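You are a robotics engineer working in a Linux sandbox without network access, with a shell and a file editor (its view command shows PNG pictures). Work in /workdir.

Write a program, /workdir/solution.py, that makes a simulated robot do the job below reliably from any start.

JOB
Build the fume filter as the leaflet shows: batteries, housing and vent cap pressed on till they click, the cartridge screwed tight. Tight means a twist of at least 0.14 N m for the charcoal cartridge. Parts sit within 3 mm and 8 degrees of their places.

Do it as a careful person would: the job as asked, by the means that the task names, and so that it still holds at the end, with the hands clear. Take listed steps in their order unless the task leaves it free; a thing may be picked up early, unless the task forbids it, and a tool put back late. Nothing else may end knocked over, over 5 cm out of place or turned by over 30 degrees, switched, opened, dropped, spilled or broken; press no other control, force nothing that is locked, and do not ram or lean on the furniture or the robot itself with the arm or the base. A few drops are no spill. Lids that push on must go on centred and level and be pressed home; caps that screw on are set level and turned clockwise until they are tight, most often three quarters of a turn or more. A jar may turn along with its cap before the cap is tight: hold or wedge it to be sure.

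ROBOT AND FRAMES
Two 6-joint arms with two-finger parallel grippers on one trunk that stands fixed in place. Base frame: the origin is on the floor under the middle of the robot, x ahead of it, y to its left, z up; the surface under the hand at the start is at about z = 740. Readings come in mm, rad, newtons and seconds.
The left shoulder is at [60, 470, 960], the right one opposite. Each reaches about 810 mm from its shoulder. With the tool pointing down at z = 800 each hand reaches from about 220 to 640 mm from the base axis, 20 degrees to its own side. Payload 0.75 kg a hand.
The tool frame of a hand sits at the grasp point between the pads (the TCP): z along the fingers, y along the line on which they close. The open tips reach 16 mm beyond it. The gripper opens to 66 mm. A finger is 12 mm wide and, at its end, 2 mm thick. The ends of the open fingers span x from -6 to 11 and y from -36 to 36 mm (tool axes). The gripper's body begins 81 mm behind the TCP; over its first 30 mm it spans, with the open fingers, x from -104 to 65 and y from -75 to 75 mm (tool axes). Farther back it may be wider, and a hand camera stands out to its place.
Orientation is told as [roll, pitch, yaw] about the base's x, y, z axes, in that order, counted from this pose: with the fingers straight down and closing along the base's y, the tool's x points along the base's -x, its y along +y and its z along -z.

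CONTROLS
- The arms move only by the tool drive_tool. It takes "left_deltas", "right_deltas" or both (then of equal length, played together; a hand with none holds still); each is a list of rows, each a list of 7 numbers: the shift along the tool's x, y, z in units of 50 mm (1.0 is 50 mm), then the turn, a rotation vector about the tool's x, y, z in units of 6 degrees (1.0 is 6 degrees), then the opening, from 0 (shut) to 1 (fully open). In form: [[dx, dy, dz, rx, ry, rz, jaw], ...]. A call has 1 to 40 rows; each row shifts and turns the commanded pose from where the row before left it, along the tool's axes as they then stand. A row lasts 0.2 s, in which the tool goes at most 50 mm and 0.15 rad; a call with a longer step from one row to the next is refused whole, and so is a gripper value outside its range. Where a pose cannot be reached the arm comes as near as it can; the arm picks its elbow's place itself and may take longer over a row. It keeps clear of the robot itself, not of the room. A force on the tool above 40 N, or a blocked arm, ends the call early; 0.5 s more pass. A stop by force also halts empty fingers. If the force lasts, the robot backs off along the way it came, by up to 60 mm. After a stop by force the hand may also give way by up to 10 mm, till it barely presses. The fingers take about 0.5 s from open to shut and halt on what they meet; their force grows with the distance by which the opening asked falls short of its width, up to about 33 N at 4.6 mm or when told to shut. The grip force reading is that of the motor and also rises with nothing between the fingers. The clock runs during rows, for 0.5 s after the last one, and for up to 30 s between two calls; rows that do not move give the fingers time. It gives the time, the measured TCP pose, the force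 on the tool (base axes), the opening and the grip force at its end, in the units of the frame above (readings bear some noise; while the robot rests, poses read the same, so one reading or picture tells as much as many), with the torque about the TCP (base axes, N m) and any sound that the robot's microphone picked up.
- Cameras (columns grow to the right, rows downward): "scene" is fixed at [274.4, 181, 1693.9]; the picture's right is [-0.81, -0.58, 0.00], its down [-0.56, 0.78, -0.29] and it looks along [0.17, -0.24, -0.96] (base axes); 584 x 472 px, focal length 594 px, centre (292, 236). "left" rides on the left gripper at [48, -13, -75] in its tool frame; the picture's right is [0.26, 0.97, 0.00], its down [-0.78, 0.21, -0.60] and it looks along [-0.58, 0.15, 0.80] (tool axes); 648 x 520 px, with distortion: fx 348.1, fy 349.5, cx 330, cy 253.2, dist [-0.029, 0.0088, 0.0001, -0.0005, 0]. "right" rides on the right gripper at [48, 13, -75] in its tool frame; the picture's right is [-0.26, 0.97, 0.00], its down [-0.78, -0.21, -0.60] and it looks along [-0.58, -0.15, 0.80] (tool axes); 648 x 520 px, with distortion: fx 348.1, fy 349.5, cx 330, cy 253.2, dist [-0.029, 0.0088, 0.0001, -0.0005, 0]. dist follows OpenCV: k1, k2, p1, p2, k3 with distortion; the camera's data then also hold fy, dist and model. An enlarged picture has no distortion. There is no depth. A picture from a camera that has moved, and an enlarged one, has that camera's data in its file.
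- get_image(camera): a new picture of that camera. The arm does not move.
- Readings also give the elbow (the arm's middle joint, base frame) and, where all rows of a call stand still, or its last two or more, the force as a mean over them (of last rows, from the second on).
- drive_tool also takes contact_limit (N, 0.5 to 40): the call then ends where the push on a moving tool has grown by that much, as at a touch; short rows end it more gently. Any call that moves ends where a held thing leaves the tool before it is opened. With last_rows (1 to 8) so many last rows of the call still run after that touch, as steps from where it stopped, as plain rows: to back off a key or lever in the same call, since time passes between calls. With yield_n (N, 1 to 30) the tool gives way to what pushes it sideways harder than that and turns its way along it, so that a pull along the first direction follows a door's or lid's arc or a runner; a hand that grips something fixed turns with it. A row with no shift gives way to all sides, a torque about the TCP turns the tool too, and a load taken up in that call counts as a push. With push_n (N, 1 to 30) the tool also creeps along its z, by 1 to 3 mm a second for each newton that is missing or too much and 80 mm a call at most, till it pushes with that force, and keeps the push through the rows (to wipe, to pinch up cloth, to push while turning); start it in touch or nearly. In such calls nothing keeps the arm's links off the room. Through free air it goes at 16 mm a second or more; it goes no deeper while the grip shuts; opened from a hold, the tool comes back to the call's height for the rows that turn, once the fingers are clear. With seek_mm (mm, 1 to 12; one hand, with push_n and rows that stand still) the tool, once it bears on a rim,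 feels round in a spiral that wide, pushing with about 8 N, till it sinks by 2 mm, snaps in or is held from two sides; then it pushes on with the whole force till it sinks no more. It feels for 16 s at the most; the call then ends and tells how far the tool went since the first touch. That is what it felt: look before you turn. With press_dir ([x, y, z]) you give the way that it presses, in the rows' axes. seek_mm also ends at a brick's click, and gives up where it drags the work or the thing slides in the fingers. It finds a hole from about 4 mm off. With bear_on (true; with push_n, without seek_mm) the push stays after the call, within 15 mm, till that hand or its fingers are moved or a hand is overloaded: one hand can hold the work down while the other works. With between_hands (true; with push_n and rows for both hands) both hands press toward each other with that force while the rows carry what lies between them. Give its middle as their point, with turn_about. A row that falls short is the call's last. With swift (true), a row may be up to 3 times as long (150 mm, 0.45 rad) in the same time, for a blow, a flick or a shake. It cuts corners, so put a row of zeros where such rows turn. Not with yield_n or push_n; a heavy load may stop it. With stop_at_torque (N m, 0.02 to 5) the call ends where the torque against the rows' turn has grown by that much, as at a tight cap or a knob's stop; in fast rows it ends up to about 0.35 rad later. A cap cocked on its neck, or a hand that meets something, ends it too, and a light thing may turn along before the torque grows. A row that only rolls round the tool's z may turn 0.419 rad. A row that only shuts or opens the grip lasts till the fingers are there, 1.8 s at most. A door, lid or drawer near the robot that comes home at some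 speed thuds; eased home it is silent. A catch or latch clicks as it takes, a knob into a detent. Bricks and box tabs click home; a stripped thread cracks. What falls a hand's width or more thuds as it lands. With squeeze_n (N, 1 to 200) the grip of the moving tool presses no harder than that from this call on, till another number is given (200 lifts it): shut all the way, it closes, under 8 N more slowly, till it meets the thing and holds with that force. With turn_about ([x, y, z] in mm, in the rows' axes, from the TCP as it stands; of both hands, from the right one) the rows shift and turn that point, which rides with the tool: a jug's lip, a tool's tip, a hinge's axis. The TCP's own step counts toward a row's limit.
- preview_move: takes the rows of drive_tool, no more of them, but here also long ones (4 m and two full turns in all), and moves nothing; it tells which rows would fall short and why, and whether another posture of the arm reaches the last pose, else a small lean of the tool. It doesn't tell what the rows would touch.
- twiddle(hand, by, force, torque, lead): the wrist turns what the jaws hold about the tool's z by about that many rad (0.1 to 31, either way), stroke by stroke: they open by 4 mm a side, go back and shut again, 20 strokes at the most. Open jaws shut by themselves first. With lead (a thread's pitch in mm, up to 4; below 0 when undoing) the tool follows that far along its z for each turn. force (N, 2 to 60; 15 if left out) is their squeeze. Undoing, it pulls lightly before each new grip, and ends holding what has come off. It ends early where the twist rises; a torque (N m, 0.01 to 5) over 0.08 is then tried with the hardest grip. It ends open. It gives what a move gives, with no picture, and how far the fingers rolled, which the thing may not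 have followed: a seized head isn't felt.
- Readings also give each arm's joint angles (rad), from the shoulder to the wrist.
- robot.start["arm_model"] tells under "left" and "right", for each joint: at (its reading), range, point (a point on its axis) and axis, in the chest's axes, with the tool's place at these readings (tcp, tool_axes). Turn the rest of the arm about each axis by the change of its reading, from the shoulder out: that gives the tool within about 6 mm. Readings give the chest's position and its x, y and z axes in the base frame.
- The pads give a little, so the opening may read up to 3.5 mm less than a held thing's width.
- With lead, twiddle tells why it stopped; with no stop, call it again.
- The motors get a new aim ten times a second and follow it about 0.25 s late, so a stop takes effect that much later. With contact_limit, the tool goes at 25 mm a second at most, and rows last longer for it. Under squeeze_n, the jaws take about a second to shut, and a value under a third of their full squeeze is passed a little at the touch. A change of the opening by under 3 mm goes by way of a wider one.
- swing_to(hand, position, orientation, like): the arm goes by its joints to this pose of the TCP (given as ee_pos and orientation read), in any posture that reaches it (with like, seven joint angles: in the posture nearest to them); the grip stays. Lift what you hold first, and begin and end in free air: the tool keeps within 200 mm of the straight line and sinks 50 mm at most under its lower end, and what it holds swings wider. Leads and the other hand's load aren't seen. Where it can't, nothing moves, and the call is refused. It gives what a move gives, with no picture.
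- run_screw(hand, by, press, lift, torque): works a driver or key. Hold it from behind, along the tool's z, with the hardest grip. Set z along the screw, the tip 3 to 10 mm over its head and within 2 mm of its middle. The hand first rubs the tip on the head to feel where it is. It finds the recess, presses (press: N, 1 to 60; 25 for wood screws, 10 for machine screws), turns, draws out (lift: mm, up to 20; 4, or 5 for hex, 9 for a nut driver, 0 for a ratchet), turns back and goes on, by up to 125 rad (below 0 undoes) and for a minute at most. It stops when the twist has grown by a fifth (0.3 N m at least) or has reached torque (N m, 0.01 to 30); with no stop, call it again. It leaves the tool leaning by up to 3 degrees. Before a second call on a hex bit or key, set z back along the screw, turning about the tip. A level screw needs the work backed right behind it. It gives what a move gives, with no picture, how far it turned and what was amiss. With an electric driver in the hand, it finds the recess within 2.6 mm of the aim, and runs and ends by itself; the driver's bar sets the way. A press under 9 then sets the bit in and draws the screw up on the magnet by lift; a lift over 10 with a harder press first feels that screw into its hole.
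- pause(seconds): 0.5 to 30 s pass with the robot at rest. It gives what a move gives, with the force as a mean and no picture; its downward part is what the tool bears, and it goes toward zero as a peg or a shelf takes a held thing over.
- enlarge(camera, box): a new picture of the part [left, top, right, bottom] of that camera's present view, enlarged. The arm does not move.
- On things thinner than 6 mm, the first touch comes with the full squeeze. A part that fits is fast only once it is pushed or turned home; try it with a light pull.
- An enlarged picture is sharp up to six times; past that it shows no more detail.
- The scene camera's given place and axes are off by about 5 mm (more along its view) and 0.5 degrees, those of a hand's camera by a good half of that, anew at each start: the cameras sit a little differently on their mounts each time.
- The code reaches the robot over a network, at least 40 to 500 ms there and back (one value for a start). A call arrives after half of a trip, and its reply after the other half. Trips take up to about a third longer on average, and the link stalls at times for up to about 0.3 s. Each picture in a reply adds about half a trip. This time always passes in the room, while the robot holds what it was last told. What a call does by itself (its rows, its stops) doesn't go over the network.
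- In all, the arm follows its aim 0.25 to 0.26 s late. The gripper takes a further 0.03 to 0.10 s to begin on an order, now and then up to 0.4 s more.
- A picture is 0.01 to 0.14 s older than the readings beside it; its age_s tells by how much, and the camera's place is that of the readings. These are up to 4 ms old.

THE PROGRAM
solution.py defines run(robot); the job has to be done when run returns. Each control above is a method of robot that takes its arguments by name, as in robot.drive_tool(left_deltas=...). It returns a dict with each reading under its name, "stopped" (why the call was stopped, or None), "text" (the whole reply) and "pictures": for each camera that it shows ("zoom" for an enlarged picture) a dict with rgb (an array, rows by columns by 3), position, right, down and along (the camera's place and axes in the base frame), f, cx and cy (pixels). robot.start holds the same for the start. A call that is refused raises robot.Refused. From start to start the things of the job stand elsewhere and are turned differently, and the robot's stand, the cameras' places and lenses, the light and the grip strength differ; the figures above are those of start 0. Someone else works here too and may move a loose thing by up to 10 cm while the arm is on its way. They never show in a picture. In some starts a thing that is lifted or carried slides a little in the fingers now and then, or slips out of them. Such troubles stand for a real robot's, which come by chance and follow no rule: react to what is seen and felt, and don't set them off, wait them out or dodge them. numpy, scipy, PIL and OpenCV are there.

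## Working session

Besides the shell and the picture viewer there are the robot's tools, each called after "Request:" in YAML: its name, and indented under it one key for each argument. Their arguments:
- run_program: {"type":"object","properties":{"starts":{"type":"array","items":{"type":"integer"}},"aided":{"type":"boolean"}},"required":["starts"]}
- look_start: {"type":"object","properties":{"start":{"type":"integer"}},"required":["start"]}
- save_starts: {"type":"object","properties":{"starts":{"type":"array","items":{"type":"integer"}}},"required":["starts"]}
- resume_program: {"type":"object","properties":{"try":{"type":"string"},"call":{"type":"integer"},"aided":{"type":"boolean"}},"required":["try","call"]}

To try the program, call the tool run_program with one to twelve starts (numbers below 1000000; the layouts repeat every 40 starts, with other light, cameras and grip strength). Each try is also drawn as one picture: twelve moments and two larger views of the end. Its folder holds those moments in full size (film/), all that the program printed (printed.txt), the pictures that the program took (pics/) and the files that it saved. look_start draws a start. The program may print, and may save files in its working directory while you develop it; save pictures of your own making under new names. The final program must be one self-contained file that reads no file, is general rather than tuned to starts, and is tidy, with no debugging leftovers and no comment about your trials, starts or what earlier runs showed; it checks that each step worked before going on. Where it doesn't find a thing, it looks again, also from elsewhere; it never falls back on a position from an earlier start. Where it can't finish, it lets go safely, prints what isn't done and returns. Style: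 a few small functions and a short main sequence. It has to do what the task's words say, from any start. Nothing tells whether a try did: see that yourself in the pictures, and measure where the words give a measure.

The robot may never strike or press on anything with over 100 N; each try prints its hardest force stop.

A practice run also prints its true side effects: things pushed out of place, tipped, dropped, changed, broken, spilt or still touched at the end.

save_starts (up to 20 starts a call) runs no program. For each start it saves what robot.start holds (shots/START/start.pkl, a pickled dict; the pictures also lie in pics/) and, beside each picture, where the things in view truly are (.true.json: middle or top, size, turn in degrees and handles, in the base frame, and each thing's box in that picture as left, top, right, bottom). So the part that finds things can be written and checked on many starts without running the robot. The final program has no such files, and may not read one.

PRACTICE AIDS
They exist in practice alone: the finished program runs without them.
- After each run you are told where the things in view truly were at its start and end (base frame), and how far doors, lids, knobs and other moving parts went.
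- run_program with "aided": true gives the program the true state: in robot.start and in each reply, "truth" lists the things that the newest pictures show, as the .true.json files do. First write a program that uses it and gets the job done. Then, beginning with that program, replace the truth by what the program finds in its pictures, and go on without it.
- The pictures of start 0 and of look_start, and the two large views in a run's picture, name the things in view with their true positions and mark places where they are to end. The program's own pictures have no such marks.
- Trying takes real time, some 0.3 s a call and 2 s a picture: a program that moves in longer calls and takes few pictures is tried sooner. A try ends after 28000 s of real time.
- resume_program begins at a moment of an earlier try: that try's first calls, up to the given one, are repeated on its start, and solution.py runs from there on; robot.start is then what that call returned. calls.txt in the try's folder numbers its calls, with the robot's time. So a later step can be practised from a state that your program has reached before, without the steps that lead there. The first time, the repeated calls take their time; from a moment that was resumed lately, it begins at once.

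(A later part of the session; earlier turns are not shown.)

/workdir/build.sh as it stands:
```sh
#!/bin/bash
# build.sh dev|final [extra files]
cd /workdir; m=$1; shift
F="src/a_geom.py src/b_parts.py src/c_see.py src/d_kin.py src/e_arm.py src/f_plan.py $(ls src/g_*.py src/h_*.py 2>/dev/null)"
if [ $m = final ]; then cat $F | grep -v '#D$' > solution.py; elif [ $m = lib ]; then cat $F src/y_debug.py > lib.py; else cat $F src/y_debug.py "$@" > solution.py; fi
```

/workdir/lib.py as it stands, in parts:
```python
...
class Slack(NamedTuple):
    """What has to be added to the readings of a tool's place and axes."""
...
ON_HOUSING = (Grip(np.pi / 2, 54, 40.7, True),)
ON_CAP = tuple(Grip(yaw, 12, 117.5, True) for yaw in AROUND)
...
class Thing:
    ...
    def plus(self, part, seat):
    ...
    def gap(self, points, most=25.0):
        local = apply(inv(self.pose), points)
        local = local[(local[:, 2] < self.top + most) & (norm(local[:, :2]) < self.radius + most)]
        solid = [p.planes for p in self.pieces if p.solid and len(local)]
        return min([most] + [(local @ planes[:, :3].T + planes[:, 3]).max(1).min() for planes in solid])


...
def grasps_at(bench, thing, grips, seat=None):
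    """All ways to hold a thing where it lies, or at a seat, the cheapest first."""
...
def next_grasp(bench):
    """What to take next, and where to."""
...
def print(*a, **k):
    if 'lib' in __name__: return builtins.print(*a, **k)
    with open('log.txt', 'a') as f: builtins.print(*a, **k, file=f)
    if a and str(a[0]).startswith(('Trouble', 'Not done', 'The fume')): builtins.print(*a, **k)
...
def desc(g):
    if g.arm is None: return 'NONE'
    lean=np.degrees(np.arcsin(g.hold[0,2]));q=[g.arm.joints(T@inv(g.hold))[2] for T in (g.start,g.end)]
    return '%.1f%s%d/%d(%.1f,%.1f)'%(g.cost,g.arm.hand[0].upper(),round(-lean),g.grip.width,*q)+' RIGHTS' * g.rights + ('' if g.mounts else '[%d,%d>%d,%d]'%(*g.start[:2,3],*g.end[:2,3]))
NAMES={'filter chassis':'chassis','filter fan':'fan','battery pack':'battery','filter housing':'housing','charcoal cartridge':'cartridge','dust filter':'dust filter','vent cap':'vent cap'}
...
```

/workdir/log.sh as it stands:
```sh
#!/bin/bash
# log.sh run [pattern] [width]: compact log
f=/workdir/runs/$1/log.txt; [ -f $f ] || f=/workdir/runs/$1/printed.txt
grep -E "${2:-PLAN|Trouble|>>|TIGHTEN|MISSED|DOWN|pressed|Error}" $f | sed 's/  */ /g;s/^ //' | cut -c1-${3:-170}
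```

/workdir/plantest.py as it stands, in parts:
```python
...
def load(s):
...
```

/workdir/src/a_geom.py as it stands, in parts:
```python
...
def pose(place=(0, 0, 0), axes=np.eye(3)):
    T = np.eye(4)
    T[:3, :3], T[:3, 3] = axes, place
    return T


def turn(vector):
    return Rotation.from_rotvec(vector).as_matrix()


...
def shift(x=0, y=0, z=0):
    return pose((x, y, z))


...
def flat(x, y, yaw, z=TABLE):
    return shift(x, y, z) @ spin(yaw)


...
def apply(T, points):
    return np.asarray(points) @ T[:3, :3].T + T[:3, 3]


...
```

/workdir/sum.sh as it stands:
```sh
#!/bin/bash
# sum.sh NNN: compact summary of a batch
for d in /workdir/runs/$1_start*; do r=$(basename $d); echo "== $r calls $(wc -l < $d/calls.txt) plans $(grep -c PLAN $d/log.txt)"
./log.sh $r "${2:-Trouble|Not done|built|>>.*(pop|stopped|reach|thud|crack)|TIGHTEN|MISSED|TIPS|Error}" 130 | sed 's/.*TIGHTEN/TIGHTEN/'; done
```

```bash
cd /workdir && grep -h gripped runs/045_start85/log.txt | tr '\n' ' '; echo; grep -v -E 'found (chas|vent|dust)|sight|reach|line_up|lie|centre' runs/048_start85/log.txt | sed 's/  */ /g;s/chas .*hous [^;]*;//' | cut -c1-170 | head -60
```

```text
    gripped 39.2 20.3     gripped 39.2 20.3     gripped 39.6 20.0     gripped 55.1 20.3     gripped 48.5 20.0     gripped 48.2 20.1 
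TRUTH 150  cart 215,-72,-11 y-122 TILT91; vent 535,-8,0 y-1;
 found cartridge (1, 0.0) 0.74 [205.4 -74.9 740.0 | 0.0 0.0 146.4] 41
PLAN cartridge 4.2R32/50(1.8,1.5)[205,-74>340,-125] False 150
 gripped 49.0 20.1
 #5 held cartridge 0.54 change [0.0 0.1 0.1 | 0.0 -0.1 -0.1] width 49.0
 #6 held cartridge 0.85 change [-0.1 -0.1 -0.2 | -0.0 0.4 -0.1] width 49.0
 set down [1.8 1.8 2.5 | 0.2 -0.5 0.3] [-4.8, -9.0, 12.5]
TRUTH 174  cart 352,-127,-10 y45 TILT91; vent 535,-8,0 y-1;
 found cartridge (1, 0.0) 1.04 [341.7 -129.8 740.0 | 0.0 0.0 -45.7] 5
PLAN cartridge 9.8R-40/50(1.7,1.0) RIGHTS[341,-129>415,-75] False 174
 gripped 49.1 20.4
 #10 held cartridge 0.70 change [-0.1 -0.0 0.1 | 0.0 0.1 -0.1] width 49.1
 >> 414.4 right ['stopped in row 7 (right hand): the held thing left the tool; the commanded pose is now the measured one']
Trouble: the right arm fell short: stopped in row 7 (right hand): the held thing left the tool; the commanded pose is now the measured one
TRUTH 192  cart 334,-221,-6 y169 TILT91; vent 535,-8,0 y-1;
 found cartridge (1, 0.0) 0.84 [323.6 -221.2 740.0 | 0.0 0.0 73.6] 93
PLAN cartridge 7.8R-40/50(1.5,2.0) RIGHTS[323,-221>290,-100] False 192
 gripped 49.0 19.6
 #14 held cartridge 0.64 change [0.0 -0.0 -0.1 | 0.0 -0.4 -0.2] width 49.0
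 #15 held cartridge 0.50 change [0.2 0.1 0.0 | 0.1 -0.1 1.8] width 49.0
 set down [-0.4 -0.3 -1.4 | -0.2 0.1 -0.0] [-6.7, -7.1, 2.4]
TRUTH 214  cart 303,-97,0 y-170; vent 535,-8,0 y-1;
 found cartridge (0, 0.0) 1.24 [292.3 -99.6 740.0 | 0.0 0.0 -3.8] 2
PLAN cartridge 5.2L24/50(1.2,2.0)[292,-99>365,150] False 214
 gripped 48.8 20.1
 #19 held cartridge 0.76 change [0.3 -0.1 0.1 | -0.2 -0.3 -0.4] width 48.6
 #20 held cartridge 0.79 change [-0.0 0.0 -0.0 | -0.0 -0.1 -0.3] width 48.6
 set down [3.5 -1.6 3.1 | -0.4 -0.9 0.1] [-3.9, 4.9, 10.3]
TRUTH 235  cart 380,156,0 y-119; vent 535,-8,0 y-1;
 found cartridge (0, 0.0) 1.24 [369.2 150.9 740.0 | 0.0 0.0 -0.2] 4
PLAN cartridge 1.4L0/50(1.7,1.0) True 235
 gripped 48.1 19.7
 #29 held cartridge 0.71 change [-0.5 -0.1 -0.1 | -0.1 0.1 0.4] width 48.1
 #30 held cartridge 0.78 change [-0.0 -0.0 -0.0 | -0.1 0.1 -0.9] width 48.1
 check [-0.1 0.9 -1.2 | 0.3 0.3 0.2]
 #32 held cartridge 0.79 change [0.0 -0.0 -0.0 | -0.0 -0.0 -0.9] width 48.1
 #33 held cartridge 0.79 change [-0.0 -0.0 -0.6 | -0.0 -0.0 0.7] width 48.5
 DOWN cartridge [-0.2 0.2 5.6 | -0.0 -0.0 0.6] [2.7, -2.4, 8.0]
 0.01 0.03 0.05 0.04 0.05 0.05 -0.00 0.07 stroke [1.1, -3.0, 3.7] 48.5
 0.06 0.06 0.06 0.07 0.12 0.06 0.06 0.04 0.00 0.04 0.03 0.03 0.02 0.08 0.06 0.04 stroke [-6.9, 5.5, 2.8] 48.4
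 0.04 0.06 0.05 0.03 0.06 0.06 0.09 0.05 0.06 0.05 0.02 0.04 0.04 0.00 0.08 0.05 stroke [-1.0, 0.6, 0.0] 49.3
 0.09 0.08 0.27 0.34 0.34 stroke [-1.6, 2.7, 1.1] 49.1
 0.46 0.59 TIGHTEN ['0.46', '0.59'] [1.1, -2.1, 8.5] 48.9
TRUTH 354  cart 399,34,43 y-120; vent 535,-8,0 y-1;
PLAN dust filter 0.5L16/34(1.5,1.4) True 354
 gripped 32.8 19.8
 #58 held dust filter 0.88 change [0.2 0.2 -0.0 | 0.0 -0.1 -0.0] width 32.8
 #59 held dust filter 0.90 change [-0.1 0.0 0.0 | -0.0 0.1 0.1] width 32.8
 seen [2.6 -3.4 2.6 | -0.7 -1.5 -0.5]
 #61 held dust filter 0.87 change [-0.0 -0.0 0.0 | -0.0 0.0 0.0] width 32.8
 #63 held dust filter 0.60 change [0.0 -0.0 -0.0 | 0.0 -0.0 -0.1] width 32.8
 DOWN dust filter [0.7 0.2 -0.5 | 0.2 0.0 0.1] [0.2, -1.4, 3.2]
TRUTH 381  cart 399,34,43 y-120; vent 535,-8,0 y-1;
PLAN vent cap 4.2R32/50(1.0,1.4) True 381
 gripped 47.7 19.7
 #70 held vent cap 0.97 change [-0.1 -0.2 0.3 | 0.0 0.1 -0.1] width 47.7
 #71 held vent cap 0.96 change [-0.4 0.1 0.2 | 0.0 -0.0 -0.1] width 47.7
 seen [4.1 -5.5 1.5 | -1.2 0.5 -0.0]
 #73 held vent cap 0.96 change [-0.4 0.0 0.2 | 0.0 0.0 -0.1] width 47.7
 #75 held vent cap 0.96 change [-0.1 0.0 0.1 | 0.0 -0.0 -0.0] width 47.7
```

```bash
cd /workdir && ./build.sh dev && rm -rf src_049 && cp -r src src_049
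```

```text
(no output)
```

Request:
run_program:
  starts: [87,88,89,90,91,92,93,94,95,96]
  aided: true

```text
start 87: the program ran to its end; ended at 700 s after 397 calls; force stops 0; side effects: none; picture: runs/049_start87/film.png
truly, at the start (base frame, mm): filter chassis middle [430.0, -38.0, 750.0], turned 106.0 degrees; filter fan middle [442.0, -212.0, 750.0], turned 40.0 degrees; dust filter middle [463.0, 168.0, 750.0], turned -141.0 degrees; battery pack middle [537.0, -207.0, 751.0], turned 29.0 degrees; battery pack middle [319.0, -96.0, 751.0], turned -125.0 degrees; filter housing middle [583.0, 104.0, 760.0], turned 41.0 degrees; charcoal cartridge middle [551.0, -13.0, 768.0], turned 31.0 degrees; vent cap middle [564.0, -123.0, 752.0], turned 21.0 degrees; locating cone middle [388.0, 237.0, 748.0], turned 90.0 degrees; locating cone middle [400.0, 291.0, 748.0], turned 90.0 degrees; pouring gate middle [480.0, 253.0, 749.0], turned -70.0 degrees; locating cone middle [388.0, 345.0, 748.0], turned 90.0 degrees; printed tram middle [488.0, 325.0, 751.0], turned -98.0 degrees; parting bed middle [583.0, 305.0, 751.0], turned -87.0 degrees
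truly, at the end (base frame, mm): filter chassis middle [429.0, -41.0, 750.0], turned 105.0 degrees; dust filter middle [429.0, -41.0, 843.0], turned -129.0 degrees; filter housing middle [429.0, -41.0, 771.0], turned 105.0 degrees; charcoal cartridge middle [429.0, -41.0, 812.0], turned 57.0 degrees; vent cap middle [429.0, -41.0, 846.0], turned 60.0 degrees; locating cone middle [388.0, 345.0, 748.0], turned 90.0 degrees; locating cone middle [400.0, 291.0, 748.0], turned 90.0 degrees; printed tram middle [488.0, 325.0, 751.0], turned -98.0 degrees; locating cone middle [388.0, 237.0, 748.0], turned 90.0 degrees; long mould wall middle [461.0, 705.0, 773.0], turned -90.0 degrees; slotted block middle [438.0, 705.0, 749.0], turned -90.0 degrees; long mould wall middle [507.0, 705.0, 773.0], turned -90.0 degrees; pouring gate middle [480.0, 253.0, 749.0], turned -70.0 degrees; scrap tray middle [546.0, -655.0, 753.0], turned 0.0 degrees; parting bed middle [583.0, 305.0, 751.0], turned -87.0 degrees
The fume filter is built.

start 88: the program ran to its end; ended at 609 s after 356 calls; force stops 0; side effects: none; picture: runs/049_start88/film.png
truly, at the start (base frame, mm): filter chassis middle [411.0, -21.0, 750.0], turned -97.0 degrees; filter fan middle [437.0, -166.0, 750.0], turned 81.0 degrees; dust filter middle [397.0, 111.0, 750.0], turned -49.0 degrees; battery pack middle [535.0, -72.0, 751.0], turned 170.0 degrees; battery pack middle [388.0, -248.0, 751.0], turned -179.0 degrees; filter housing middle [565.0, 125.0, 760.0], turned 78.0 degrees; charcoal cartridge middle [559.0, -203.0, 768.0], turned 79.0 degrees; vent cap middle [296.0, -33.0, 752.0], turned -15.0 degrees; locating cone middle [338.0, 287.0, 748.0], turned 90.0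 degrees; pouring gate middle [430.0, 303.0, 749.0], turned -70.0 degrees; scrap tray middle [496.0, -605.0, 753.0], turned 0.0 degrees; locating cone middle [350.0, 341.0, 748.0], turned 90.0 degrees; printed tram middle [438.0, 375.0, 751.0], turned -98.0 degrees; locating cone middle [338.0, 395.0, 748.0], turned 90.0 degrees; parting bed middle [533.0, 355.0, 751.0], turned -87.0 degrees; filter leaflet middle [733.0, -29.0, 873.0], turned -87.0 degrees
truly, at the end (base frame, mm): filter chassis middle [384.0, -54.0, 750.0], turned -99.0 degrees; dust filter middle [384.0, -54.0, 843.0], turned -60.0 degrees; filter housing middle [384.0, -54.0, 771.0], turned -99.0 degrees; charcoal cartridge middle [384.0, -54.0, 812.0], turned 6.0 degrees; vent cap middle [384.0, -54.0, 846.0], turned 36.0 degrees; locating cone middle [338.0, 395.0, 748.0], turned 90.0 degrees; locating cone middle [350.0, 341.0, 748.0], turned 90.0 degrees; locating cone middle [338.0, 287.0, 748.0], turned 90.0 degrees; printed tram middle [438.0, 375.0, 751.0], turned -98.0 degrees; pouring gate middle [430.0, 303.0, 749.0], turned -70.0 degrees; scrap tray middle [496.0, -605.0, 753.0], turned 0.0 degrees; parting bed middle [533.0, 355.0, 751.0], turned -87.0 degrees
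The fume filter is built.

start 89: the program ran to its end; ended at 609 s after 327 calls; force stops 0; side effects: none; picture: runs/049_start89/film.png
truly, at the start (base frame, mm): filter chassis middle [341.0, 7.0, 750.0], turned -2.0 degrees; filter fan middle [492.0, 234.0, 750.0], turned -162.0 degrees; dust filter middle [399.0, 208.0, 750.0], turned -4.0 degrees; battery pack middle [539.0, -87.0, 751.0], turned 111.0 degrees; battery pack middle [461.0, -114.0, 751.0], turned 88.0 degrees; filter housing middle [499.0, 62.0, 760.0], turned 65.0 degrees; charcoal cartridge middle [340.0, -166.0, 768.0], turned 64.0 degrees; vent cap middle [528.0, -245.0, 752.0], turned -54.0 degrees; locating cone middle [338.0, 287.0, 748.0], turned 90.0 degrees; pouring gate middle [430.0, 303.0, 749.0], turned -70.0 degrees; locating cone middle [350.0, 341.0, 748.0], turned 90.0 degrees; printed tram middle [438.0, 375.0, 751.0], turned -98.0 degrees; locating cone middle [338.0, 395.0, 748.0], turned 90.0 degrees; parting bed middle [533.0, 355.0, 751.0], turned -87.0 degrees; filter leaflet middle [751.0, 70.0, 873.0], turned -91.0 degrees
truly, at the end (base frame, mm): filter chassis middle [341.0, 4.0, 750.0], turned -4.0 degrees; filter housing middle [341.0, 4.0, 771.0], turned 176.0 degrees; charcoal cartridge middle [341.0, 4.0, 812.0], turned 65.0 degrees; vent cap middle [341.0, 4.0, 846.0], turned -4.0 degrees; locating cone middle [338.0, 395.0, 748.0], turned 90.0 degrees; locating cone middle [350.0, 341.0, 748.0], turned 90.0 degrees; printed tram middle [438.0, 375.0, 751.0], turned -98.0 degrees; scrap tray middle [496.0, -605.0, 753.0], turned 0.0 degrees; locating cone middle [338.0, 287.0, 748.0], turned 90.0 degrees; pouring gate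 middle [430.0, 303.0, 749.0], turned -70.0 degrees; parting bed middle [533.0, 355.0, 751.0], turned -87.0 degrees; thumb nut middle [436.0, -815.0, 794.0], turned -90.0 degrees
The fume filter is built.

start 90: the program ran to its end; ended at 888 s after 431 calls; force stops 0; side effects: none; picture: runs/049_start90/film.png
truly, at the start (base frame, mm): filter chassis middle [511.0, 4.0, 750.0], turned -176.0 degrees; filter fan middle [384.0, 4.0, 750.0], turned -75.0 degrees; dust filter middle [462.0, 146.0, 750.0], turned -171.0 degrees; battery pack middle [626.0, -241.0, 751.0], turned -68.0 degrees; battery pack middle [480.0, -107.0, 751.0], turned 134.0 degrees; filter housing middle [583.0, 199.0, 760.0], turned 42.0 degrees; charcoal cartridge middle [301.0, -51.0, 768.0], turned 81.0 degrees; vent cap middle [559.0, -101.0, 752.0], turned -62.0 degrees; locating cone middle [388.0, 287.0, 748.0], turned 90.0 degrees; pouring gate middle [480.0, 303.0, 749.0], turned -70.0 degrees; locating cone middle [400.0, 341.0, 748.0], turned 90.0 degrees; locating cone middle [388.0, 395.0, 748.0], turned 90.0 degrees; printed tram middle [488.0, 375.0, 751.0], turned -98.0 degrees; parting bed middle [583.0, 355.0, 751.0], turned -87.0 degrees
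truly, at the end (base frame, mm): filter chassis middle [387.0, 73.0, 750.0], turned -178.0 degrees; filter housing middle [387.0, 73.0, 771.0], turned 2.0 degrees; charcoal cartridge middle [387.0, 73.0, 812.0], turned 109.0 degrees; vent cap middle [387.0, 73.0, 846.0], turned -21.0 degrees; locating cone middle [388.0, 395.0, 748.0], turned 90.0 degrees; locating cone middle [400.0, 341.0, 748.0], turned 90.0 degrees; locating cone middle [388.0, 287.0, 748.0], turned 90.0 degrees; printed tram middle [488.0, 375.0, 751.0], turned -98.0 degrees; pouring gate middle [480.0, 303.0, 749.0], turned -70.0 degrees; scrap tray middle [546.0, -605.0, 753.0], turned 0.0 degrees; parting bed middle [583.0, 355.0, 751.0], turned -87.0 degrees
The fume filter is built.

start 91: the program ran to its end; ended at 826 s after 476 calls; force stops 0; side effects: none; picture: runs/049_start91/film.png
truly, at the start (base frame, mm): filter chassis middle [475.0, -57.0, 750.0], turned 87.0 degrees; filter fan middle [317.0, 146.0, 750.0], turned 102.0 degrees; dust filter middle [382.0, 259.0, 750.0], turned 69.0 degrees; battery pack middle [425.0, 111.0, 751.0], turned 179.0 degrees; battery pack middle [456.0, -183.0, 751.0], turned 15.0 degrees; filter housing middle [499.0, 139.0, 760.0], turned -78.0 degrees; charcoal cartridge middle [351.0, -56.0, 768.0], turned -53.0 degrees; vent cap middle [361.0, -180.0, 752.0], turned 116.0 degrees; locating cone middle [288.0, 337.0, 748.0], turned 90.0 degrees; pouring gate middle [380.0, 353.0, 749.0], turned -70.0 degrees; locating cone middle [300.0, 391.0, 748.0], turned 90.0 degrees; printed tram middle [388.0, 425.0, 751.0], turned -98.0 degrees; filter leaflet middle [691.0, 22.0, 873.0], turned -101.0 degrees;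 locating cone middle [288.0, 445.0, 748.0], turned 90.0 degrees; parting bed middle [483.0, 405.0, 751.0], turned -87.0 degrees
truly, at the end (base frame, mm): filter chassis middle [443.0, -103.0, 750.0], turned 86.0 degrees; dust filter middle [443.0, -103.0, 843.0], turned 13.0 degrees; filter housing middle [443.0, -103.0, 771.0], turned -94.0 degrees; charcoal cartridge middle [443.0, -103.0, 812.0], turned -95.0 degrees; vent cap middle [443.0, -103.0, 846.0], turned 109.0 degrees; locating cone middle [288.0, 445.0, 748.0], turned 90.0 degrees; locating cone middle [300.0, 391.0, 748.0], turned 90.0 degrees; printed tram middle [388.0, 425.0, 751.0], turned -98.0 degrees; locating cone middle [288.0, 337.0, 748.0], turned 90.0 degrees; pouring gate middle [380.0, 353.0, 749.0], turned -70.0 degrees; scrap tray middle [446.0, -555.0, 753.0], turned 0.0 degrees; parting bed middle [483.0, 405.0, 751.0], turned -87.0 degrees; thumb nut middle [386.0, -765.0, 794.0], turned -90.0 degrees; short mould wall middle [269.0, 805.0, 773.0], turned -90.0 degrees; short mould wall middle [315.0, 805.0, 773.0], turned -90.0 degrees; long mould wall middle [361.0, 805.0, 773.0], turned -90.0 degrees
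The fume filter is built.

start 92: the program ran to its end; ended at 741 s after 436 calls; force stops 0; side effects: none; picture: runs/049_start92/film.png
truly, at the start (base frame, mm): filter chassis middle [495.0, -88.0, 750.0], turned -163.0 degrees; filter fan middle [441.0, 157.0, 750.0], turned 101.0 degrees; dust filter middle [295.0, 66.0, 750.0], turned -106.0 degrees; battery pack middle [356.0, -127.0, 751.0], turned -15.0 degrees; battery pack middle [534.0, 14.0, 751.0], turned 9.0 degrees; filter housing middle [575.0, 154.0, 760.0], turned 85.0 degrees; charcoal cartridge middle [370.0, 95.0, 768.0], turned 71.0 degrees; vent cap middle [303.0, -201.0, 752.0], turned -83.0 degrees; pouring gate middle [430.0, 303.0, 749.0], turned -70.0 degrees; locating cone middle [338.0, 287.0, 748.0], turned 90.0 degrees; locating cone middle [350.0, 341.0, 748.0], turned 90.0 degrees; printed tram middle [438.0, 375.0, 751.0], turned -98.0 degrees; parting bed middle [533.0, 355.0, 751.0], turned -87.0 degrees; locating cone middle [338.0, 395.0, 748.0], turned 90.0 degrees; filter leaflet middle [748.0, 17.0, 873.0], turned -87.0 degrees
truly, at the end (base frame, mm): filter chassis middle [476.0, -146.0, 750.0], turned -163.0 degrees; filter housing middle [476.0, -146.0, 771.0], turned 17.0 degrees; charcoal cartridge middle [476.0, -146.0, 812.0], turned 28.0 degrees; vent cap middle [476.0, -146.0, 846.0], turned -95.0 degrees; locating cone middle [338.0, 395.0, 748.0], turned 90.0 degrees; locating cone middle [350.0, 341.0, 748.0], turned 90.0 degrees; locating cone middle [338.0, 287.0, 748.0], turned 90.0 degrees; printed tram middle [438.0, 375.0, 751.0], turned -98.0 degrees; pouring gate middle [430.0, 303.0, 749.0], turned -70.0 degrees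; scrap tray middle [496.0, -605.0, 753.0], turned 0.0 degrees; parting bed middle [533.0, 355.0, 751.0], turned -87.0 degrees
The fume filter is built.

start 93: the program ran to its end; ended at 684 s after 349 calls; force stops 0; side effects: none; picture: runs/049_start93/film.png
truly, at the start (base frame, mm): filter chassis middle [330.0, -1.0, 750.0], turned 129.0 degrees; filter fan middle [458.0, 105.0, 750.0], turned 88.0 degrees; dust filter middle [297.0, 144.0, 750.0], turned -94.0 degrees; battery pack middle [453.0, -65.0, 751.0], turned -62.0 degrees; battery pack middle [556.0, -146.0, 751.0], turned -134.0 degrees; filter housing middle [565.0, -17.0, 760.0], turned 97.0 degrees; charcoal cartridge middle [443.0, -139.0, 768.0], turned 168.0 degrees; vent cap middle [299.0, -158.0, 752.0], turned 63.0 degrees; locating cone middle [338.0, 287.0, 748.0], turned 90.0 degrees; pouring gate middle [430.0, 303.0, 749.0], turned -70.0 degrees; locating cone middle [350.0, 341.0, 748.0], turned 90.0 degrees; locating cone middle [338.0, 395.0, 748.0], turned 90.0 degrees; printed tram middle [438.0, 375.0, 751.0], turned -98.0 degrees; parting bed middle [533.0, 355.0, 751.0], turned -87.0 degrees; filter leaflet middle [752.0, -44.0, 873.0], turned -92.0 degrees
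truly, at the end (base frame, mm): filter chassis middle [330.0, -2.0, 750.0], turned 129.0 degrees; dust filter middle [331.0, -2.0, 843.0], turned -80.0 degrees; filter housing middle [330.0, -2.0, 771.0], turned 129.0 degrees; charcoal cartridge middle [330.0, -2.0, 812.0], turned 170.0 degrees; vent cap middle [330.0, -2.0, 846.0], turned 84.0 degrees; locating cone middle [338.0, 395.0, 748.0], turned 90.0 degrees; locating cone middle [350.0, 341.0, 748.0], turned 90.0 degrees; printed tram middle [438.0, 375.0, 751.0], turned -98.0 degrees; locating cone middle [338.0, 287.0, 748.0], turned 90.0 degrees; pouring gate middle [430.0, 303.0, 749.0], turned -70.0 degrees; scrap tray middle [496.0, -605.0, 753.0], turned 0.0 degrees; parting bed middle [533.0, 355.0, 751.0], turned -87.0 degrees
The fume filter is built.

start 94: the program ran to its end; ended at 719 s after 335 calls; force stops 0; side effects: none; picture: runs/049_start94/film.png
truly, at the start (base frame, mm): filter chassis middle [382.0, 24.0, 750.0], turned -177.0 degrees; filter fan middle [541.0, -62.0, 750.0], turned -71.0 degrees; dust filter middle [370.0, 118.0, 750.0], turned -10.0 degrees; battery pack middle [412.0, -78.0, 751.0], turned 23.0 degrees; battery pack middle [286.0, -201.0, 751.0], turned 60.0 degrees; filter housing middle [477.0, 174.0, 760.0], turned 73.0 degrees; charcoal cartridge middle [516.0, -161.0, 768.0], turned -149.0 degrees; vent cap middle [370.0, -154.0, 752.0], turned 121.0 degrees; locating cone middle [338.0, 287.0, 748.0], turned 90.0 degrees; locating cone middle [350.0, 341.0, 748.0], turned 90.0 degrees; pouring gate middle [430.0, 303.0, 749.0], turned -70.0 degrees; locating cone middle [338.0, 395.0, 748.0], turned 90.0 degrees; scrap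 tray middle [496.0, -605.0, 753.0], turned 0.0 degrees
truly, at the end (base frame, mm): filter chassis middle [381.0, 26.0, 750.0], turned -177.0 degrees; filter housing middle [381.0, 26.0, 771.0], turned -177.0 degrees; charcoal cartridge middle [381.0, 26.0, 812.0], turned -127.0 degrees; vent cap middle [381.0, 26.0, 846.0], turned 116.0 degrees; locating cone middle [338.0, 395.0, 748.0], turned 90.0 degrees; locating cone middle [350.0, 341.0, 748.0], turned 90.0 degrees; printed tram middle [438.0, 375.0, 751.0], turned -98.0 degrees; locating cone middle [338.0, 287.0, 748.0], turned 90.0 degrees; pouring gate middle [430.0, 303.0, 749.0], turned -70.0 degrees; scrap tray middle [496.0, -605.0, 753.0], turned 0.0 degrees; parting bed middle [533.0, 355.0, 751.0], turned -87.0 degrees; long mould wall middle [411.0, 755.0, 773.0], turned -90.0 degrees; slotted block middle [388.0, 755.0, 749.0], turned -90.0 degrees; long mould wall middle [457.0, 755.0, 773.0], turned -90.0 degrees
The fume filter is built.

start 95: the program ran to its end; ended at 647 s after 354 calls; force stops 0; side effects: none; picture: runs/049_start95/film.png
truly, at the start (base frame, mm): filter chassis middle [488.0, 9.0, 750.0], turned -11.0 degrees; filter fan middle [378.0, 202.0, 750.0], turned 72.0 degrees; dust filter middle [360.0, 119.0, 750.0], turned 96.0 degrees; battery pack middle [294.0, 18.0, 751.0], turned -110.0 degrees; battery pack middle [350.0, -66.0, 751.0], turned 118.0 degrees; filter housing middle [504.0, 230.0, 760.0], turned 40.0 degrees; charcoal cartridge middle [526.0, -139.0, 768.0], turned -71.0 degrees; vent cap middle [509.0, 107.0, 752.0], turned -114.0 degrees; locating cone middle [338.0, 387.0, 748.0], turned 90.0 degrees
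truly, at the end (base frame, mm): filter chassis middle [416.0, 44.0, 750.0], turned -11.0 degrees; filter housing middle [416.0, 44.0, 771.0], turned -11.0 degrees; charcoal cartridge middle [416.0, 44.0, 812.0], turned -56.0 degrees; vent cap middle [416.0, 44.0, 846.0], turned -101.0 degrees; locating cone middle [338.0, 495.0, 748.0], turned 90.0 degrees; locating cone middle [350.0, 441.0, 748.0], turned 90.0 degrees; locating cone middle [338.0, 387.0, 748.0], turned 90.0 degrees; printed tram middle [438.0, 475.0, 751.0], turned -98.0 degrees; pouring gate middle [430.0, 403.0, 749.0], turned -70.0 degrees; scrap tray middle [496.0, -505.0, 753.0], turned 0.0 degrees; parting bed middle [533.0, 455.0, 751.0], turned -87.0 degrees; vat wall middle [436.0, -805.0, 780.0], turned -90.0 degrees; seal frame middle [436.0, -805.0, 762.0], turned -90.0 degrees; new film middle [436.0, -805.0, 753.0], turned -90.0 degrees; vat foot middle [436.0, -805.0, 765.0], turned -90.0 degrees; short mould wall middle [319.0, 855.0, 773.0], turned -90.0 degrees
The fume filter is built.

start 96: the program ran to its end; ended at 739 s after 399 calls; force stops 0; side effects: none; picture: runs/049_start96/film.png
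truly, at the start (base frame, mm): filter chassis middle [519.0, 30.0, 750.0], turned 162.0 degrees; filter fan middle [281.0, 134.0, 750.0], turned -135.0 degrees; dust filter middle [455.0, 128.0, 750.0], turned -47.0 degrees; battery pack middle [285.0, -6.0, 751.0], turned -57.0 degrees; battery pack middle [385.0, 118.0, 751.0], turned -145.0 degrees; filter housing middle [532.0, 214.0, 760.0], turned -85.0 degrees; charcoal cartridge middle [270.0, -80.0, 768.0], turned 149.0 degrees; vent cap middle [428.0, -68.0, 752.0], turned 0.0 degrees; locating cone middle [338.0, 387.0, 748.0], turned 90.0 degrees; pouring gate middle [430.0, 403.0, 749.0], turned -70.0 degrees; locating cone middle [350.0, 441.0, 748.0], turned 90.0 degrees; printed tram middle [438.0, 475.0, 751.0], turned -98.0 degrees; locating cone middle [338.0, 495.0, 748.0], turned 90.0 degrees; parting bed middle [533.0, 455.0, 751.0], turned -87.0 degrees
truly, at the end (base frame, mm): filter chassis middle [402.0, 67.0, 750.0], turned 160.0 degrees; filter housing middle [402.0, 67.0, 771.0], turned -20.0 degrees; charcoal cartridge middle [402.0, 67.0, 812.0], turned 176.0 degrees; vent cap middle [402.0, 67.0, 846.0], turned -20.0 degrees; locating cone middle [338.0, 495.0, 748.0], turned 90.0 degrees; locating cone middle [350.0, 441.0, 748.0], turned 90.0 degrees; locating cone middle [338.0, 387.0, 748.0], turned 90.0 degrees; printed tram middle [438.0, 475.0, 751.0], turned -98.0 degrees; pouring gate middle [430.0, 403.0, 749.0], turned -70.0 degrees; scrap tray middle [496.0, -505.0, 753.0], turned 0.0 degrees; parting bed middle [533.0, 455.0, 751.0], turned -87.0 degrees; thumb nut middle [436.0, -715.0, 794.0], turned -90.0 degrees; vat wall middle [436.0, -805.0, 780.0], turned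 -90.0 degrees; seal frame middle [436.0, -805.0, 762.0], turned -90.0 degrees; new film middle [436.0, -805.0, 753.0], turned -90.0 degrees; vat foot middle [436.0, -805.0, 765.0], turned -90.0 degrees
The fume filter is built.
```

```bash
cd /workdir; ./sum.sh 049 | cut -c1-120; grep -c snap runs/049_start*/log.txt | tr '\n' ' '; grep -h -A3 'pressed \(27\|33\)' runs/049*/log.txt | grep -E 'pressed|PULL'
```

```text
== 049_start87 calls 397 plans 9
MISSED
MISSED
TIGHTEN ['0.52', '0.67'] [4.3, 4.5, 8.2] 49.1
TIPS True -1.8
The fume filter is built.
== 049_start88 calls 356 plans 9
MISSED
TIGHTEN ['0.51', '0.76'] [-0.4, -1.7, 10.2] 48.3
TIPS True -1.8
The fume filter is built.
== 049_start89 calls 327 plans 7
TIGHTEN ['0.40', '0.41'] [7.4, 11.4, 12.5] 48.2
TIPS True -1.6
The fume filter is built.
== 049_start90 calls 431 plans 11
TIGHTEN ['0.66', '0.87'] [-0.5, 0.0, 9.9] 48.4
TIPS True -1.6
The fume filter is built.
== 049_start91 calls 476 plans 13
TIGHTEN ['0.64', '0.64'] [-0.3, -2.2, 13.3] 48.4
TIPS True -1.7
The fume filter is built.
== 049_start92 calls 436 plans 12
TIGHTEN ['0.59', '0.68'] [3.1, 3.5, 10.0] 48.9
>> 607.1 right ["right hand out of reach, approached as far as the arm can: row 1 (row 1: the arm can't take that pose f
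TIPS True -1.6
The fume filter is built.
== 049_start93 calls 349 plans 8
TIGHTEN ['0.59', '0.67'] [-0.8, -3.2, 11.4] 48.8
>> 522.9 right ["right hand out of reach, approached as far as the arm can: row 1 (row 1: the arm can't take that pose f
TIPS True -1.3
The fume filter is built.
== 049_start94 calls 335 plans 8
TIGHTEN ['0.57', '0.61'] [-0.8, -0.5, 7.2] 48.7
TIPS True -1.5
The fume filter is built.
== 049_start95 calls 354 plans 9
TIGHTEN ['0.51', '0.58'] [2.5, -5.0, 11.1] 48.4
>> 513.6 left ["left hand out of reach, approached as far as the arm can: row 1 (row 1: the arm can't take that pose fro
TIPS True -1.9
The fume filter is built.
== 049_start96 calls 399 plans 10
TIGHTEN ['0.67', '0.70'] [0.7, 0.0, 8.0] 48.8
TIPS True -1.1
The fume filter is built.
runs/049_start87/log.txt:4 runs/049_start88/log.txt:4 runs/049_start89/log.txt:4 runs/049_start90/log.txt:4 runs/049_start91/log.txt:4 runs/049_start92/log.txt:4 runs/049_start93/log.txt:4 runs/049_start94/log.txt:4 runs/049_start95/log.txt:4 runs/049_start96/log.txt:4 
```

```bash
cd /workdir && cat pt4.py | head -60; ls -la pt*.py plantest.py
```

```text
from plantest import *
def sim2(s):
    rng = np.random.default_rng(s); out = []
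    for name in FALLS:
        b = load(s); part = [t for t in b.loose if t.name == name][0]
        part.lay(FALLS[name][rng.integers(len(FALLS[name]))]); part.pose = part.pose @ spin(rng.uniform(0, 7))
        if rng.random() < 0.25: part.pose = flat(rng.uniform(222, 260), rng.uniform(-200, 250), rng.uniform(0, 7))
        o = ['%s%d' % (name[:3], part.posture.quarters)]; t0 = time.time()
        for k in range(6):
            if part.posture == UPRIGHT: break
            g = set_right(b, part); o.append(desc(g))
            if not g.arm: o.append('at %s' % show(part.pose)); break
            if g.rights: part.lay(part.turned_back()[0])
            part.pose = g.end
        out.append(' '.join(o) + ' %.0fs' % (time.time() - t0))
    return '%d ' % s + '\n   '.join(out)
if __name__=='__main__':
    from multiprocessing import Pool
    for l in Pool(2).imap(sim2,[int(a) for a in sys.argv[1:]] or range(8)): print(l,flush=True)
-rw-r--r-- 1 agent agent 1372 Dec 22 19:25 plantest.py
-rw-r--r-- 1 agent agent  917 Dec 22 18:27 pt2.py
-rw-r--r-- 1 agent agent  566 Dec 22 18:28 pt3.py
-rw-r--r-- 1 agent agent 1021 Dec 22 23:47 pt4.py
```

```bash
cd /workdir && cat plantest.py; ./build.sh lib; cat > lay3.py <<'E'
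import json,glob,numpy as np
from lib import *
rows=[]
for s in range(20):
    T={}
    for f in glob.glob('shots/%d/pics/*.true.json'%s):
        d=json.load(open(f)); d=d if isinstance(d,list) else d.get('things',d)
        for t in d:
            if t['name'] in NAMES or t['name'] in('filter leaflet',) or t['name']=='pouring gate': T[(t['name'],tuple(np.round(t['centre'][:2])))]=t
    g=[t for t in T.values() if t['name']=='pouring gate']; off=np.array(g[0]['centre'][:2])-(430,303) if g else None
    print(s,off,[(NAMES.get(t['name'],t['name'])[:4],*map(int,t['centre'][:2])) for t in T.values() if t['name']!='pouring gate'])
E
python lay3.py | cut -c1-230
```

```text
import sys,json,pickle,time,io,contextlib
from lib import *
class R: pass
def load(s):
    r=R();r.start=pickle.load(open(f'shots/{s}/start.pkl','rb'));T={}
    for c in ('scene','left','right'):
        for t in json.load(open(f'shots/{s}/pics/000_{c}.true.json'))['things']:
            if t['name'] in NAMES: T[(t['name'],tuple(t['centre']))]=Thing(NAMES[t['name']],flat(*t['centre'][:2],deg(t['yaw'])))
    with contextlib.redirect_stdout(io.StringIO()): b=Bench(r)
    things=list(T.values());b.base=[t for t in things if t.name=='chassis'][0];b.loose=[t for t in things if t is not b.base]
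    b.mat=Chart(b.scene).mat
    return b
def sim(s):
    b=load(s);o=[];t0=time.time();tm=0
    if len(b.loose)<7: o.append('MISSING')
    for k in range(20):
        if not b.steps: break
        try: t1=time.time();g=next_grasp(b);tm=max(tm,time.time()-t1)
        except Exception as e: o.append('FAIL '+repr(e));break
        t=g.thing;o.append(t.name[:3]+' '+desc(g))
        if g.mounts: b.base=b.base.plus(t,b.steps.pop(0)[1]);b.loose.remove(t)
        elif t is b.base: t.pose=shift(*(g.end-g.start)[:2,3])@t.pose
        else: t.pose=g.end
    return '%d %s %.1fs max %.1f'%(s,' '.join(o),time.time()-t0,tm)
if __name__=='__main__':
    from multiprocessing import Pool
    for l in Pool(2).imap(sim,[int(a) for a in sys.argv[1:]] or range(20)): print(l,flush=True)
0 [0. 0.] [('chas', 424, 88), ('fan', 285, 28), ('dust', 381, 178), ('batt', 353, -168), ('batt', 431, -168), ('hous', 572, 159), ('cart', 457, -100), ('vent', 567, -230), ('filt', 749, -52)]
1 [  0. 100.] [('chas', 426, 110), ('fan', 297, 188), ('dust', 594, 148), ('batt', 439, -107), ('batt', 518, -13), ('hous', 536, 293), ('cart', 296, 21), ('vent', 526, -131), ('filt', 751, 72)]
2 [0. 0.] [('chas', 470, -115), ('fan', 342, 196), ('dust', 327, 71), ('batt', 318, -186), ('batt', 406, 10), ('hous', 555, 84), ('cart', 325, -80), ('vent', 577, -229), ('filt', 736, -49)]
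3 [0. 0.] [('chas', 490, 45), ('fan', 354, -121), ('dust', 506, 141), ('batt', 451, -248), ('batt', 436, -200), ('hous', 333, 103), ('cart', 502, -136), ('vent', 592, -173)]
4 [ 0. 50.] [('chas', 377, 46), ('fan', 567, 38), ('dust', 294, 237), ('batt', 508, 8), ('batt', 549, -145), ('hous', 472, 201), ('cart', 323, -84), ('vent', 479, -130)]
5 None [('chas', 405, 26), ('fan', 360, 108), ('dust', 501, 174), ('batt', 518, -98), ('batt', 418, -103), ('hous', 506, 289), ('cart', 320, -78), ('vent', 535, -8)]
6 [ 0. 50.] [('chas', 389, 25), ('fan', 525, 80), ('dust', 374, 204), ('batt', 450, -179), ('batt', 531, -21), ('hous', 549, 215), ('cart', 339, -145), ('vent', 443, -103), ('filt', 757, 46)]
7 [ 50. -50.] [('chas', 430, -38), ('fan', 442, -212), ('dust', 463, 168), ('batt', 537, -207), ('batt', 319, -96), ('hous', 583, 104), ('cart', 551, -13), ('vent', 564, -123)]
8 [0. 0.] [('chas', 411, -21), ('fan', 437, -166), ('dust', 397, 111), ('batt', 535, -72), ('batt', 388, -248), ('hous', 565, 125), ('cart', 559, -203), ('vent', 296, -33), ('filt', 733, -29)]
9 [0. 0.] [('chas', 341, 7), ('fan', 492, 234), ('dust', 399, 208), ('batt', 539, -87), ('batt', 461, -114), ('hous', 499, 62), ('cart', 341, -166), ('vent', 528, -245), ('filt', 751, 71)]
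10 [50.  0.] [('chas', 511, 4), ('fan', 384, 5), ('dust', 462, 146), ('batt', 626, -240), ('batt', 480, -107), ('hous', 583, 200), ('cart', 302, -51), ('vent', 559, -101)]
11 [-50.  50.] [('chas', 475, -57), ('fan', 317, 146), ('dust', 382, 259), ('batt', 425, 111), ('batt', 456, -183), ('hous', 499, 139), ('cart', 351, -56), ('vent', 361, -180), ('filt', 691, 22)]
12 [0. 0.] [('chas', 495, -88), ('fan', 441, 157), ('dust', 295, 66), ('batt', 356, -127), ('batt', 534, 14), ('hous', 575, 155), ('cart', 370, 95), ('vent', 303, -201), ('filt', 748, 17)]
13 [0. 0.] [('chas', 330, -1), ('fan', 458, 105), ('dust', 297, 144), ('batt', 453, -65), ('batt', 556, -146), ('hous', 565, -17), ('cart', 443, -139), ('vent', 299, -158)]
14 [0. 0.] [('chas', 382, 24), ('fan', 541, -62), ('dust', 370, 118), ('batt', 412, -78), ('batt', 286, -201), ('hous', 477, 174), ('cart', 516, -161), ('vent', 370, -154)]
15 [  0. 100.] [('chas', 488, 9), ('fan', 378, 201), ('dust', 360, 119), ('batt', 294, 18), ('batt', 350, -66), ('hous', 504, 230), ('cart', 526, -139), ('vent', 509, 107)]
16 [  0. 100.] [('chas', 519, 30), ('fan', 281, 134), ('dust', 455, 128), ('batt', 285, -6), ('batt', 385, 117), ('hous', 532, 213), ('cart', 269, -80), ('vent', 428, -68)]
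17 [0. 0.] [('chas', 446, -118), ('fan', 322, 156), ('dust', 521, 199), ('batt', 310, -134), ('batt', 294, -32), ('hous', 512, 50), ('cart', 406, 96), ('vent', 409, -235), ('filt', 730, 25)]
18 [  0. 100.] [('chas', 484, 69), ('fan', 320, 1), ('dust', 485, 224), ('batt', 513, -57), ('batt', 461, -137), ('hous', 352, 310), ('cart', 328, 156), ('vent', 446, -71), ('filt', 738, 131)]
19 None [('chas', 435, -7), ('fan', 289, 238), ('dust', 318, 90), ('batt', 412, 223), ('batt', 557, -140), ('hous', 468, 150), ('cart', 481, 307), ('vent', 309, 22)]
```

```bash
cd /workdir && cat > pt5.py <<'E'
from plantest import *
BOX={'chassis':(330,520,-120,90),'housing':(330,580,-30,215),'fan':(280,570,-170,235),'dust filter':(290,600,0,230),'battery':(280,580,-250,125),'cartridge':(255,560,-240,210),'vent cap':(295,600,-250,15)}
B0=None
def make(s):
    rng=np.random.default_rng(1000+s); b=load(0)
    ox,oy=rng.choice([-50,0,0,0,50,50]),rng.choice([-50,0,0,50,100])
    b.mat=np.array([[245.+ox,-268+oy],[598+ox,226+oy]]); placed=[]
    for t in sorted([b.base,*b.loose],key=lambda t:-t.radius):
        for _ in range(1000):
            x0,x1,y0,y1=BOX[t.name]; t.pose=flat(max(rng.uniform(x0,x1)+ox,268),rng.uniform(y0,y1)+oy,rng.uniform(0,7))
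            P=apply(t.pose,t.rim)
            if all(o.gap(P)>18 for o in placed) and P[:,0].min()>235 and P[:,0].max()<635+ox and t.pose[0,3]<630: break
        placed.append(t)
    for a in b.arms: a.slack=Slack(rng.normal(0,4,3),turn(rng.normal(0,0.035,3)))
    return b,(ox,oy)
def sim3(s):
    b,off=make(s);o=[];t0=time.time();tm=0;bad=''
    for k in range(25):
        if not b.steps: break
        try: t1=time.time();g=next_grasp(b);tm=max(tm,time.time()-t1)
        except Exception as e: bad='FAIL '+repr(e);break
        t=g.thing;o.append(t.name[:3]+' '+desc(g))
        if g.mounts:
            b.base=b.base.plus(t,b.steps.pop(0)[1]);b.loose.remove(t)
            if t.name=='cartridge' and not grasps_at(b,b.base,ON_HOUSING): bad+=' NOHOUSINGPRESS'
            if t.name=='vent cap' and not grasps_at(b,b.base,ON_CAP): bad+=' NOCAPPRESS'
        elif t is b.base: t.pose=shift(*(g.end-g.start)[:2,3])@t.pose
        else: t.pose=g.end
    if b.steps and not bad: bad='LOOP'
    return '%d %s n=%d max %.1f %s | %s'%(s,off,len(o),tm,bad,' '.join(o))
if __name__=='__main__':
    from multiprocessing import Pool
    for l in Pool(2).imap(sim3,range(int(sys.argv[1]),int(sys.argv[2]))): print(l,flush=True)
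E
time timeout 560 python pt5.py 0 120 > tmp/pt5.txt; wc -l tmp/pt5.txt; grep -E 'FAIL|LOOP|NO[HC]' tmp/pt5.txt | cut -c1-500; grep -o 'n=[0-9]*' tmp/pt5.txt | sort -t= -k2 -n | uniq -c | tr '\n' ' '
```

```text
120 tmp/pt5.txt
1 (np.int64(50), np.int64(50)) n=2 max 1.1 FAIL Trouble('there is no way to get at the next part') | fan 1.7L16/40(1.5,1.0) bat 3.0L32/40(1.2,1.1)
13 (np.int64(-50), np.int64(50)) n=25 max 0.6 LOOP | cha 2.5R16/47(1.2,1.6)[415,-19>385,-64] fan 1.9L24/40(1.4,1.1) bat 0.6R16/40(1.5,1.8) bat 1.5R16/40(1.2,1.3) ven 1.9R8/50(2.1,1.4)[268,-143>290,0] ven 2.1R8/50(1.4,1.4)[290,0>290,0] ven 2.1R8/50(1.4,1.4)[290,0>290,0] ven 2.1R8/50(1.4,1.4)[290,0>290,0] ven 2.1R8/50(1.4,1.4)[290,0>290,0] ven 2.1R8/50(1.4,1.4)[290,0>290,0] ven 2.1R8/50(1.4,1.4)[290,0>290,0] ven 2.1R8/50(1.4,1.4)[290,0>290,0] ven 2.1R8/50(1.4,1.4)[290,0>290,0] ven 2.1R8/50(1.4,1.4
41 (np.int64(50), np.int64(100)) n=4 max 1.6 FAIL Trouble('there is no way to get at the next part') | fan 1.5L24/40(1.2,1.7) bat 3.8R16/40(1.3,1.2)[470,-82>315,50] bat 0.3L8/40(1.5,1.7) dus 4.0L32/34(1.0,1.7)[628,128>315,0]
43 (np.int64(50), np.int64(-50)) n=2 max 0.7 FAIL Trouble('there is no way to get at the next part') | fan 2.7R32/40(1.0,1.7) bat 3.7R16/40(1.1,1.3)
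61 (np.int64(50), np.int64(50)) n=3 max 0.6 FAIL Trouble('there is no way to get at the next part') | cha 7.6R24/47(1.0,1.5)[484,-7>514,-142] fan 1.1R8/40(1.4,1.2) bat 2.2R16/40(1.3,1.0)
64 (np.int64(50), np.int64(0)) n=3 max 0.7 FAIL Trouble('there is no way to get at the next part') | fan 4.5L16/40(1.2,1.3)[537,184>315,-25] fan 0.9R16/40(1.6,1.4) bat 1.3R16/40(2.0,1.1)
66 (np.int64(50), np.int64(0)) n=2 max 1.5 FAIL Trouble('there is no way to get at the next part') | fan 4.0R40/40(0.9,1.7) bat 5.2R40/40(1.0,1.1)
77 (np.int64(50), np.int64(100)) n=1 max 0.6 FAIL Trouble('there is no way to get at the next part') | ven 6.1L24/50(0.9,1.4)[537,30>315,-50]
93 (np.int64(50), np.int64(50)) n=2 max 0.8 FAIL Trouble('there is no way to get at the next part') | bat 5.6L24/40(0.8,1.7)[551,28>315,0] dus 6.1L32/34(1.0,1.4)[623,101>340,-75]
105 (np.int64(50), np.int64(50)) n=5 max 1.4 FAIL Trouble('there is no way to get at the next part') | cha 4.1L24/47(1.1,1.6)[480,30>405,75] fan 4.2R8/40(1.7,1.3)[361,-114>315,0] fan 0.8L16/40(1.5,1.5) bat 4.9L24/26(1.0,1.9)[559,90>365,200] bat 0.2L8/40(1.9,1.6)
107 (np.int64(50), np.int64(50)) n=1 max 0.4 FAIL Trouble('there is no way to get at the next part') | cha 3.3R16/47(1.1,1.5)[476,-34>431,-94]
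117 (np.int64(50), np.int64(50)) n=9 max 1.2 FAIL Trouble('there is no way to get at the next part') | cha 9.8L40/47(1.0,1.7)[519,-24>459,95] fan 4.5R24/40(1.6,1.2)[441,-94>315,100] fan 0.7L8/40(1.8,1.2) bat 3.8L24/40(1.6,1.7) bat 4.6R8/40(1.7,1.3)[449,-185>315,0] bat 1.3L16/40(1.5,1.1) hou 0.8L8/56(1.8,1.2) car 4.6R16/50(1.4,1.1)[523,-163>315,75] car 1.1L0/50(1.6,1.0)
      2 n=1       4 n=2       2 n=3       1 n=4       1 n=5      13 n=7      26 n=8      30 n=9      19 n=10      14 n=11       5 n=12       2 n=13       1 n=25 
real	3m11.674s
user	6m17.053s
sys	0m1.058s
```

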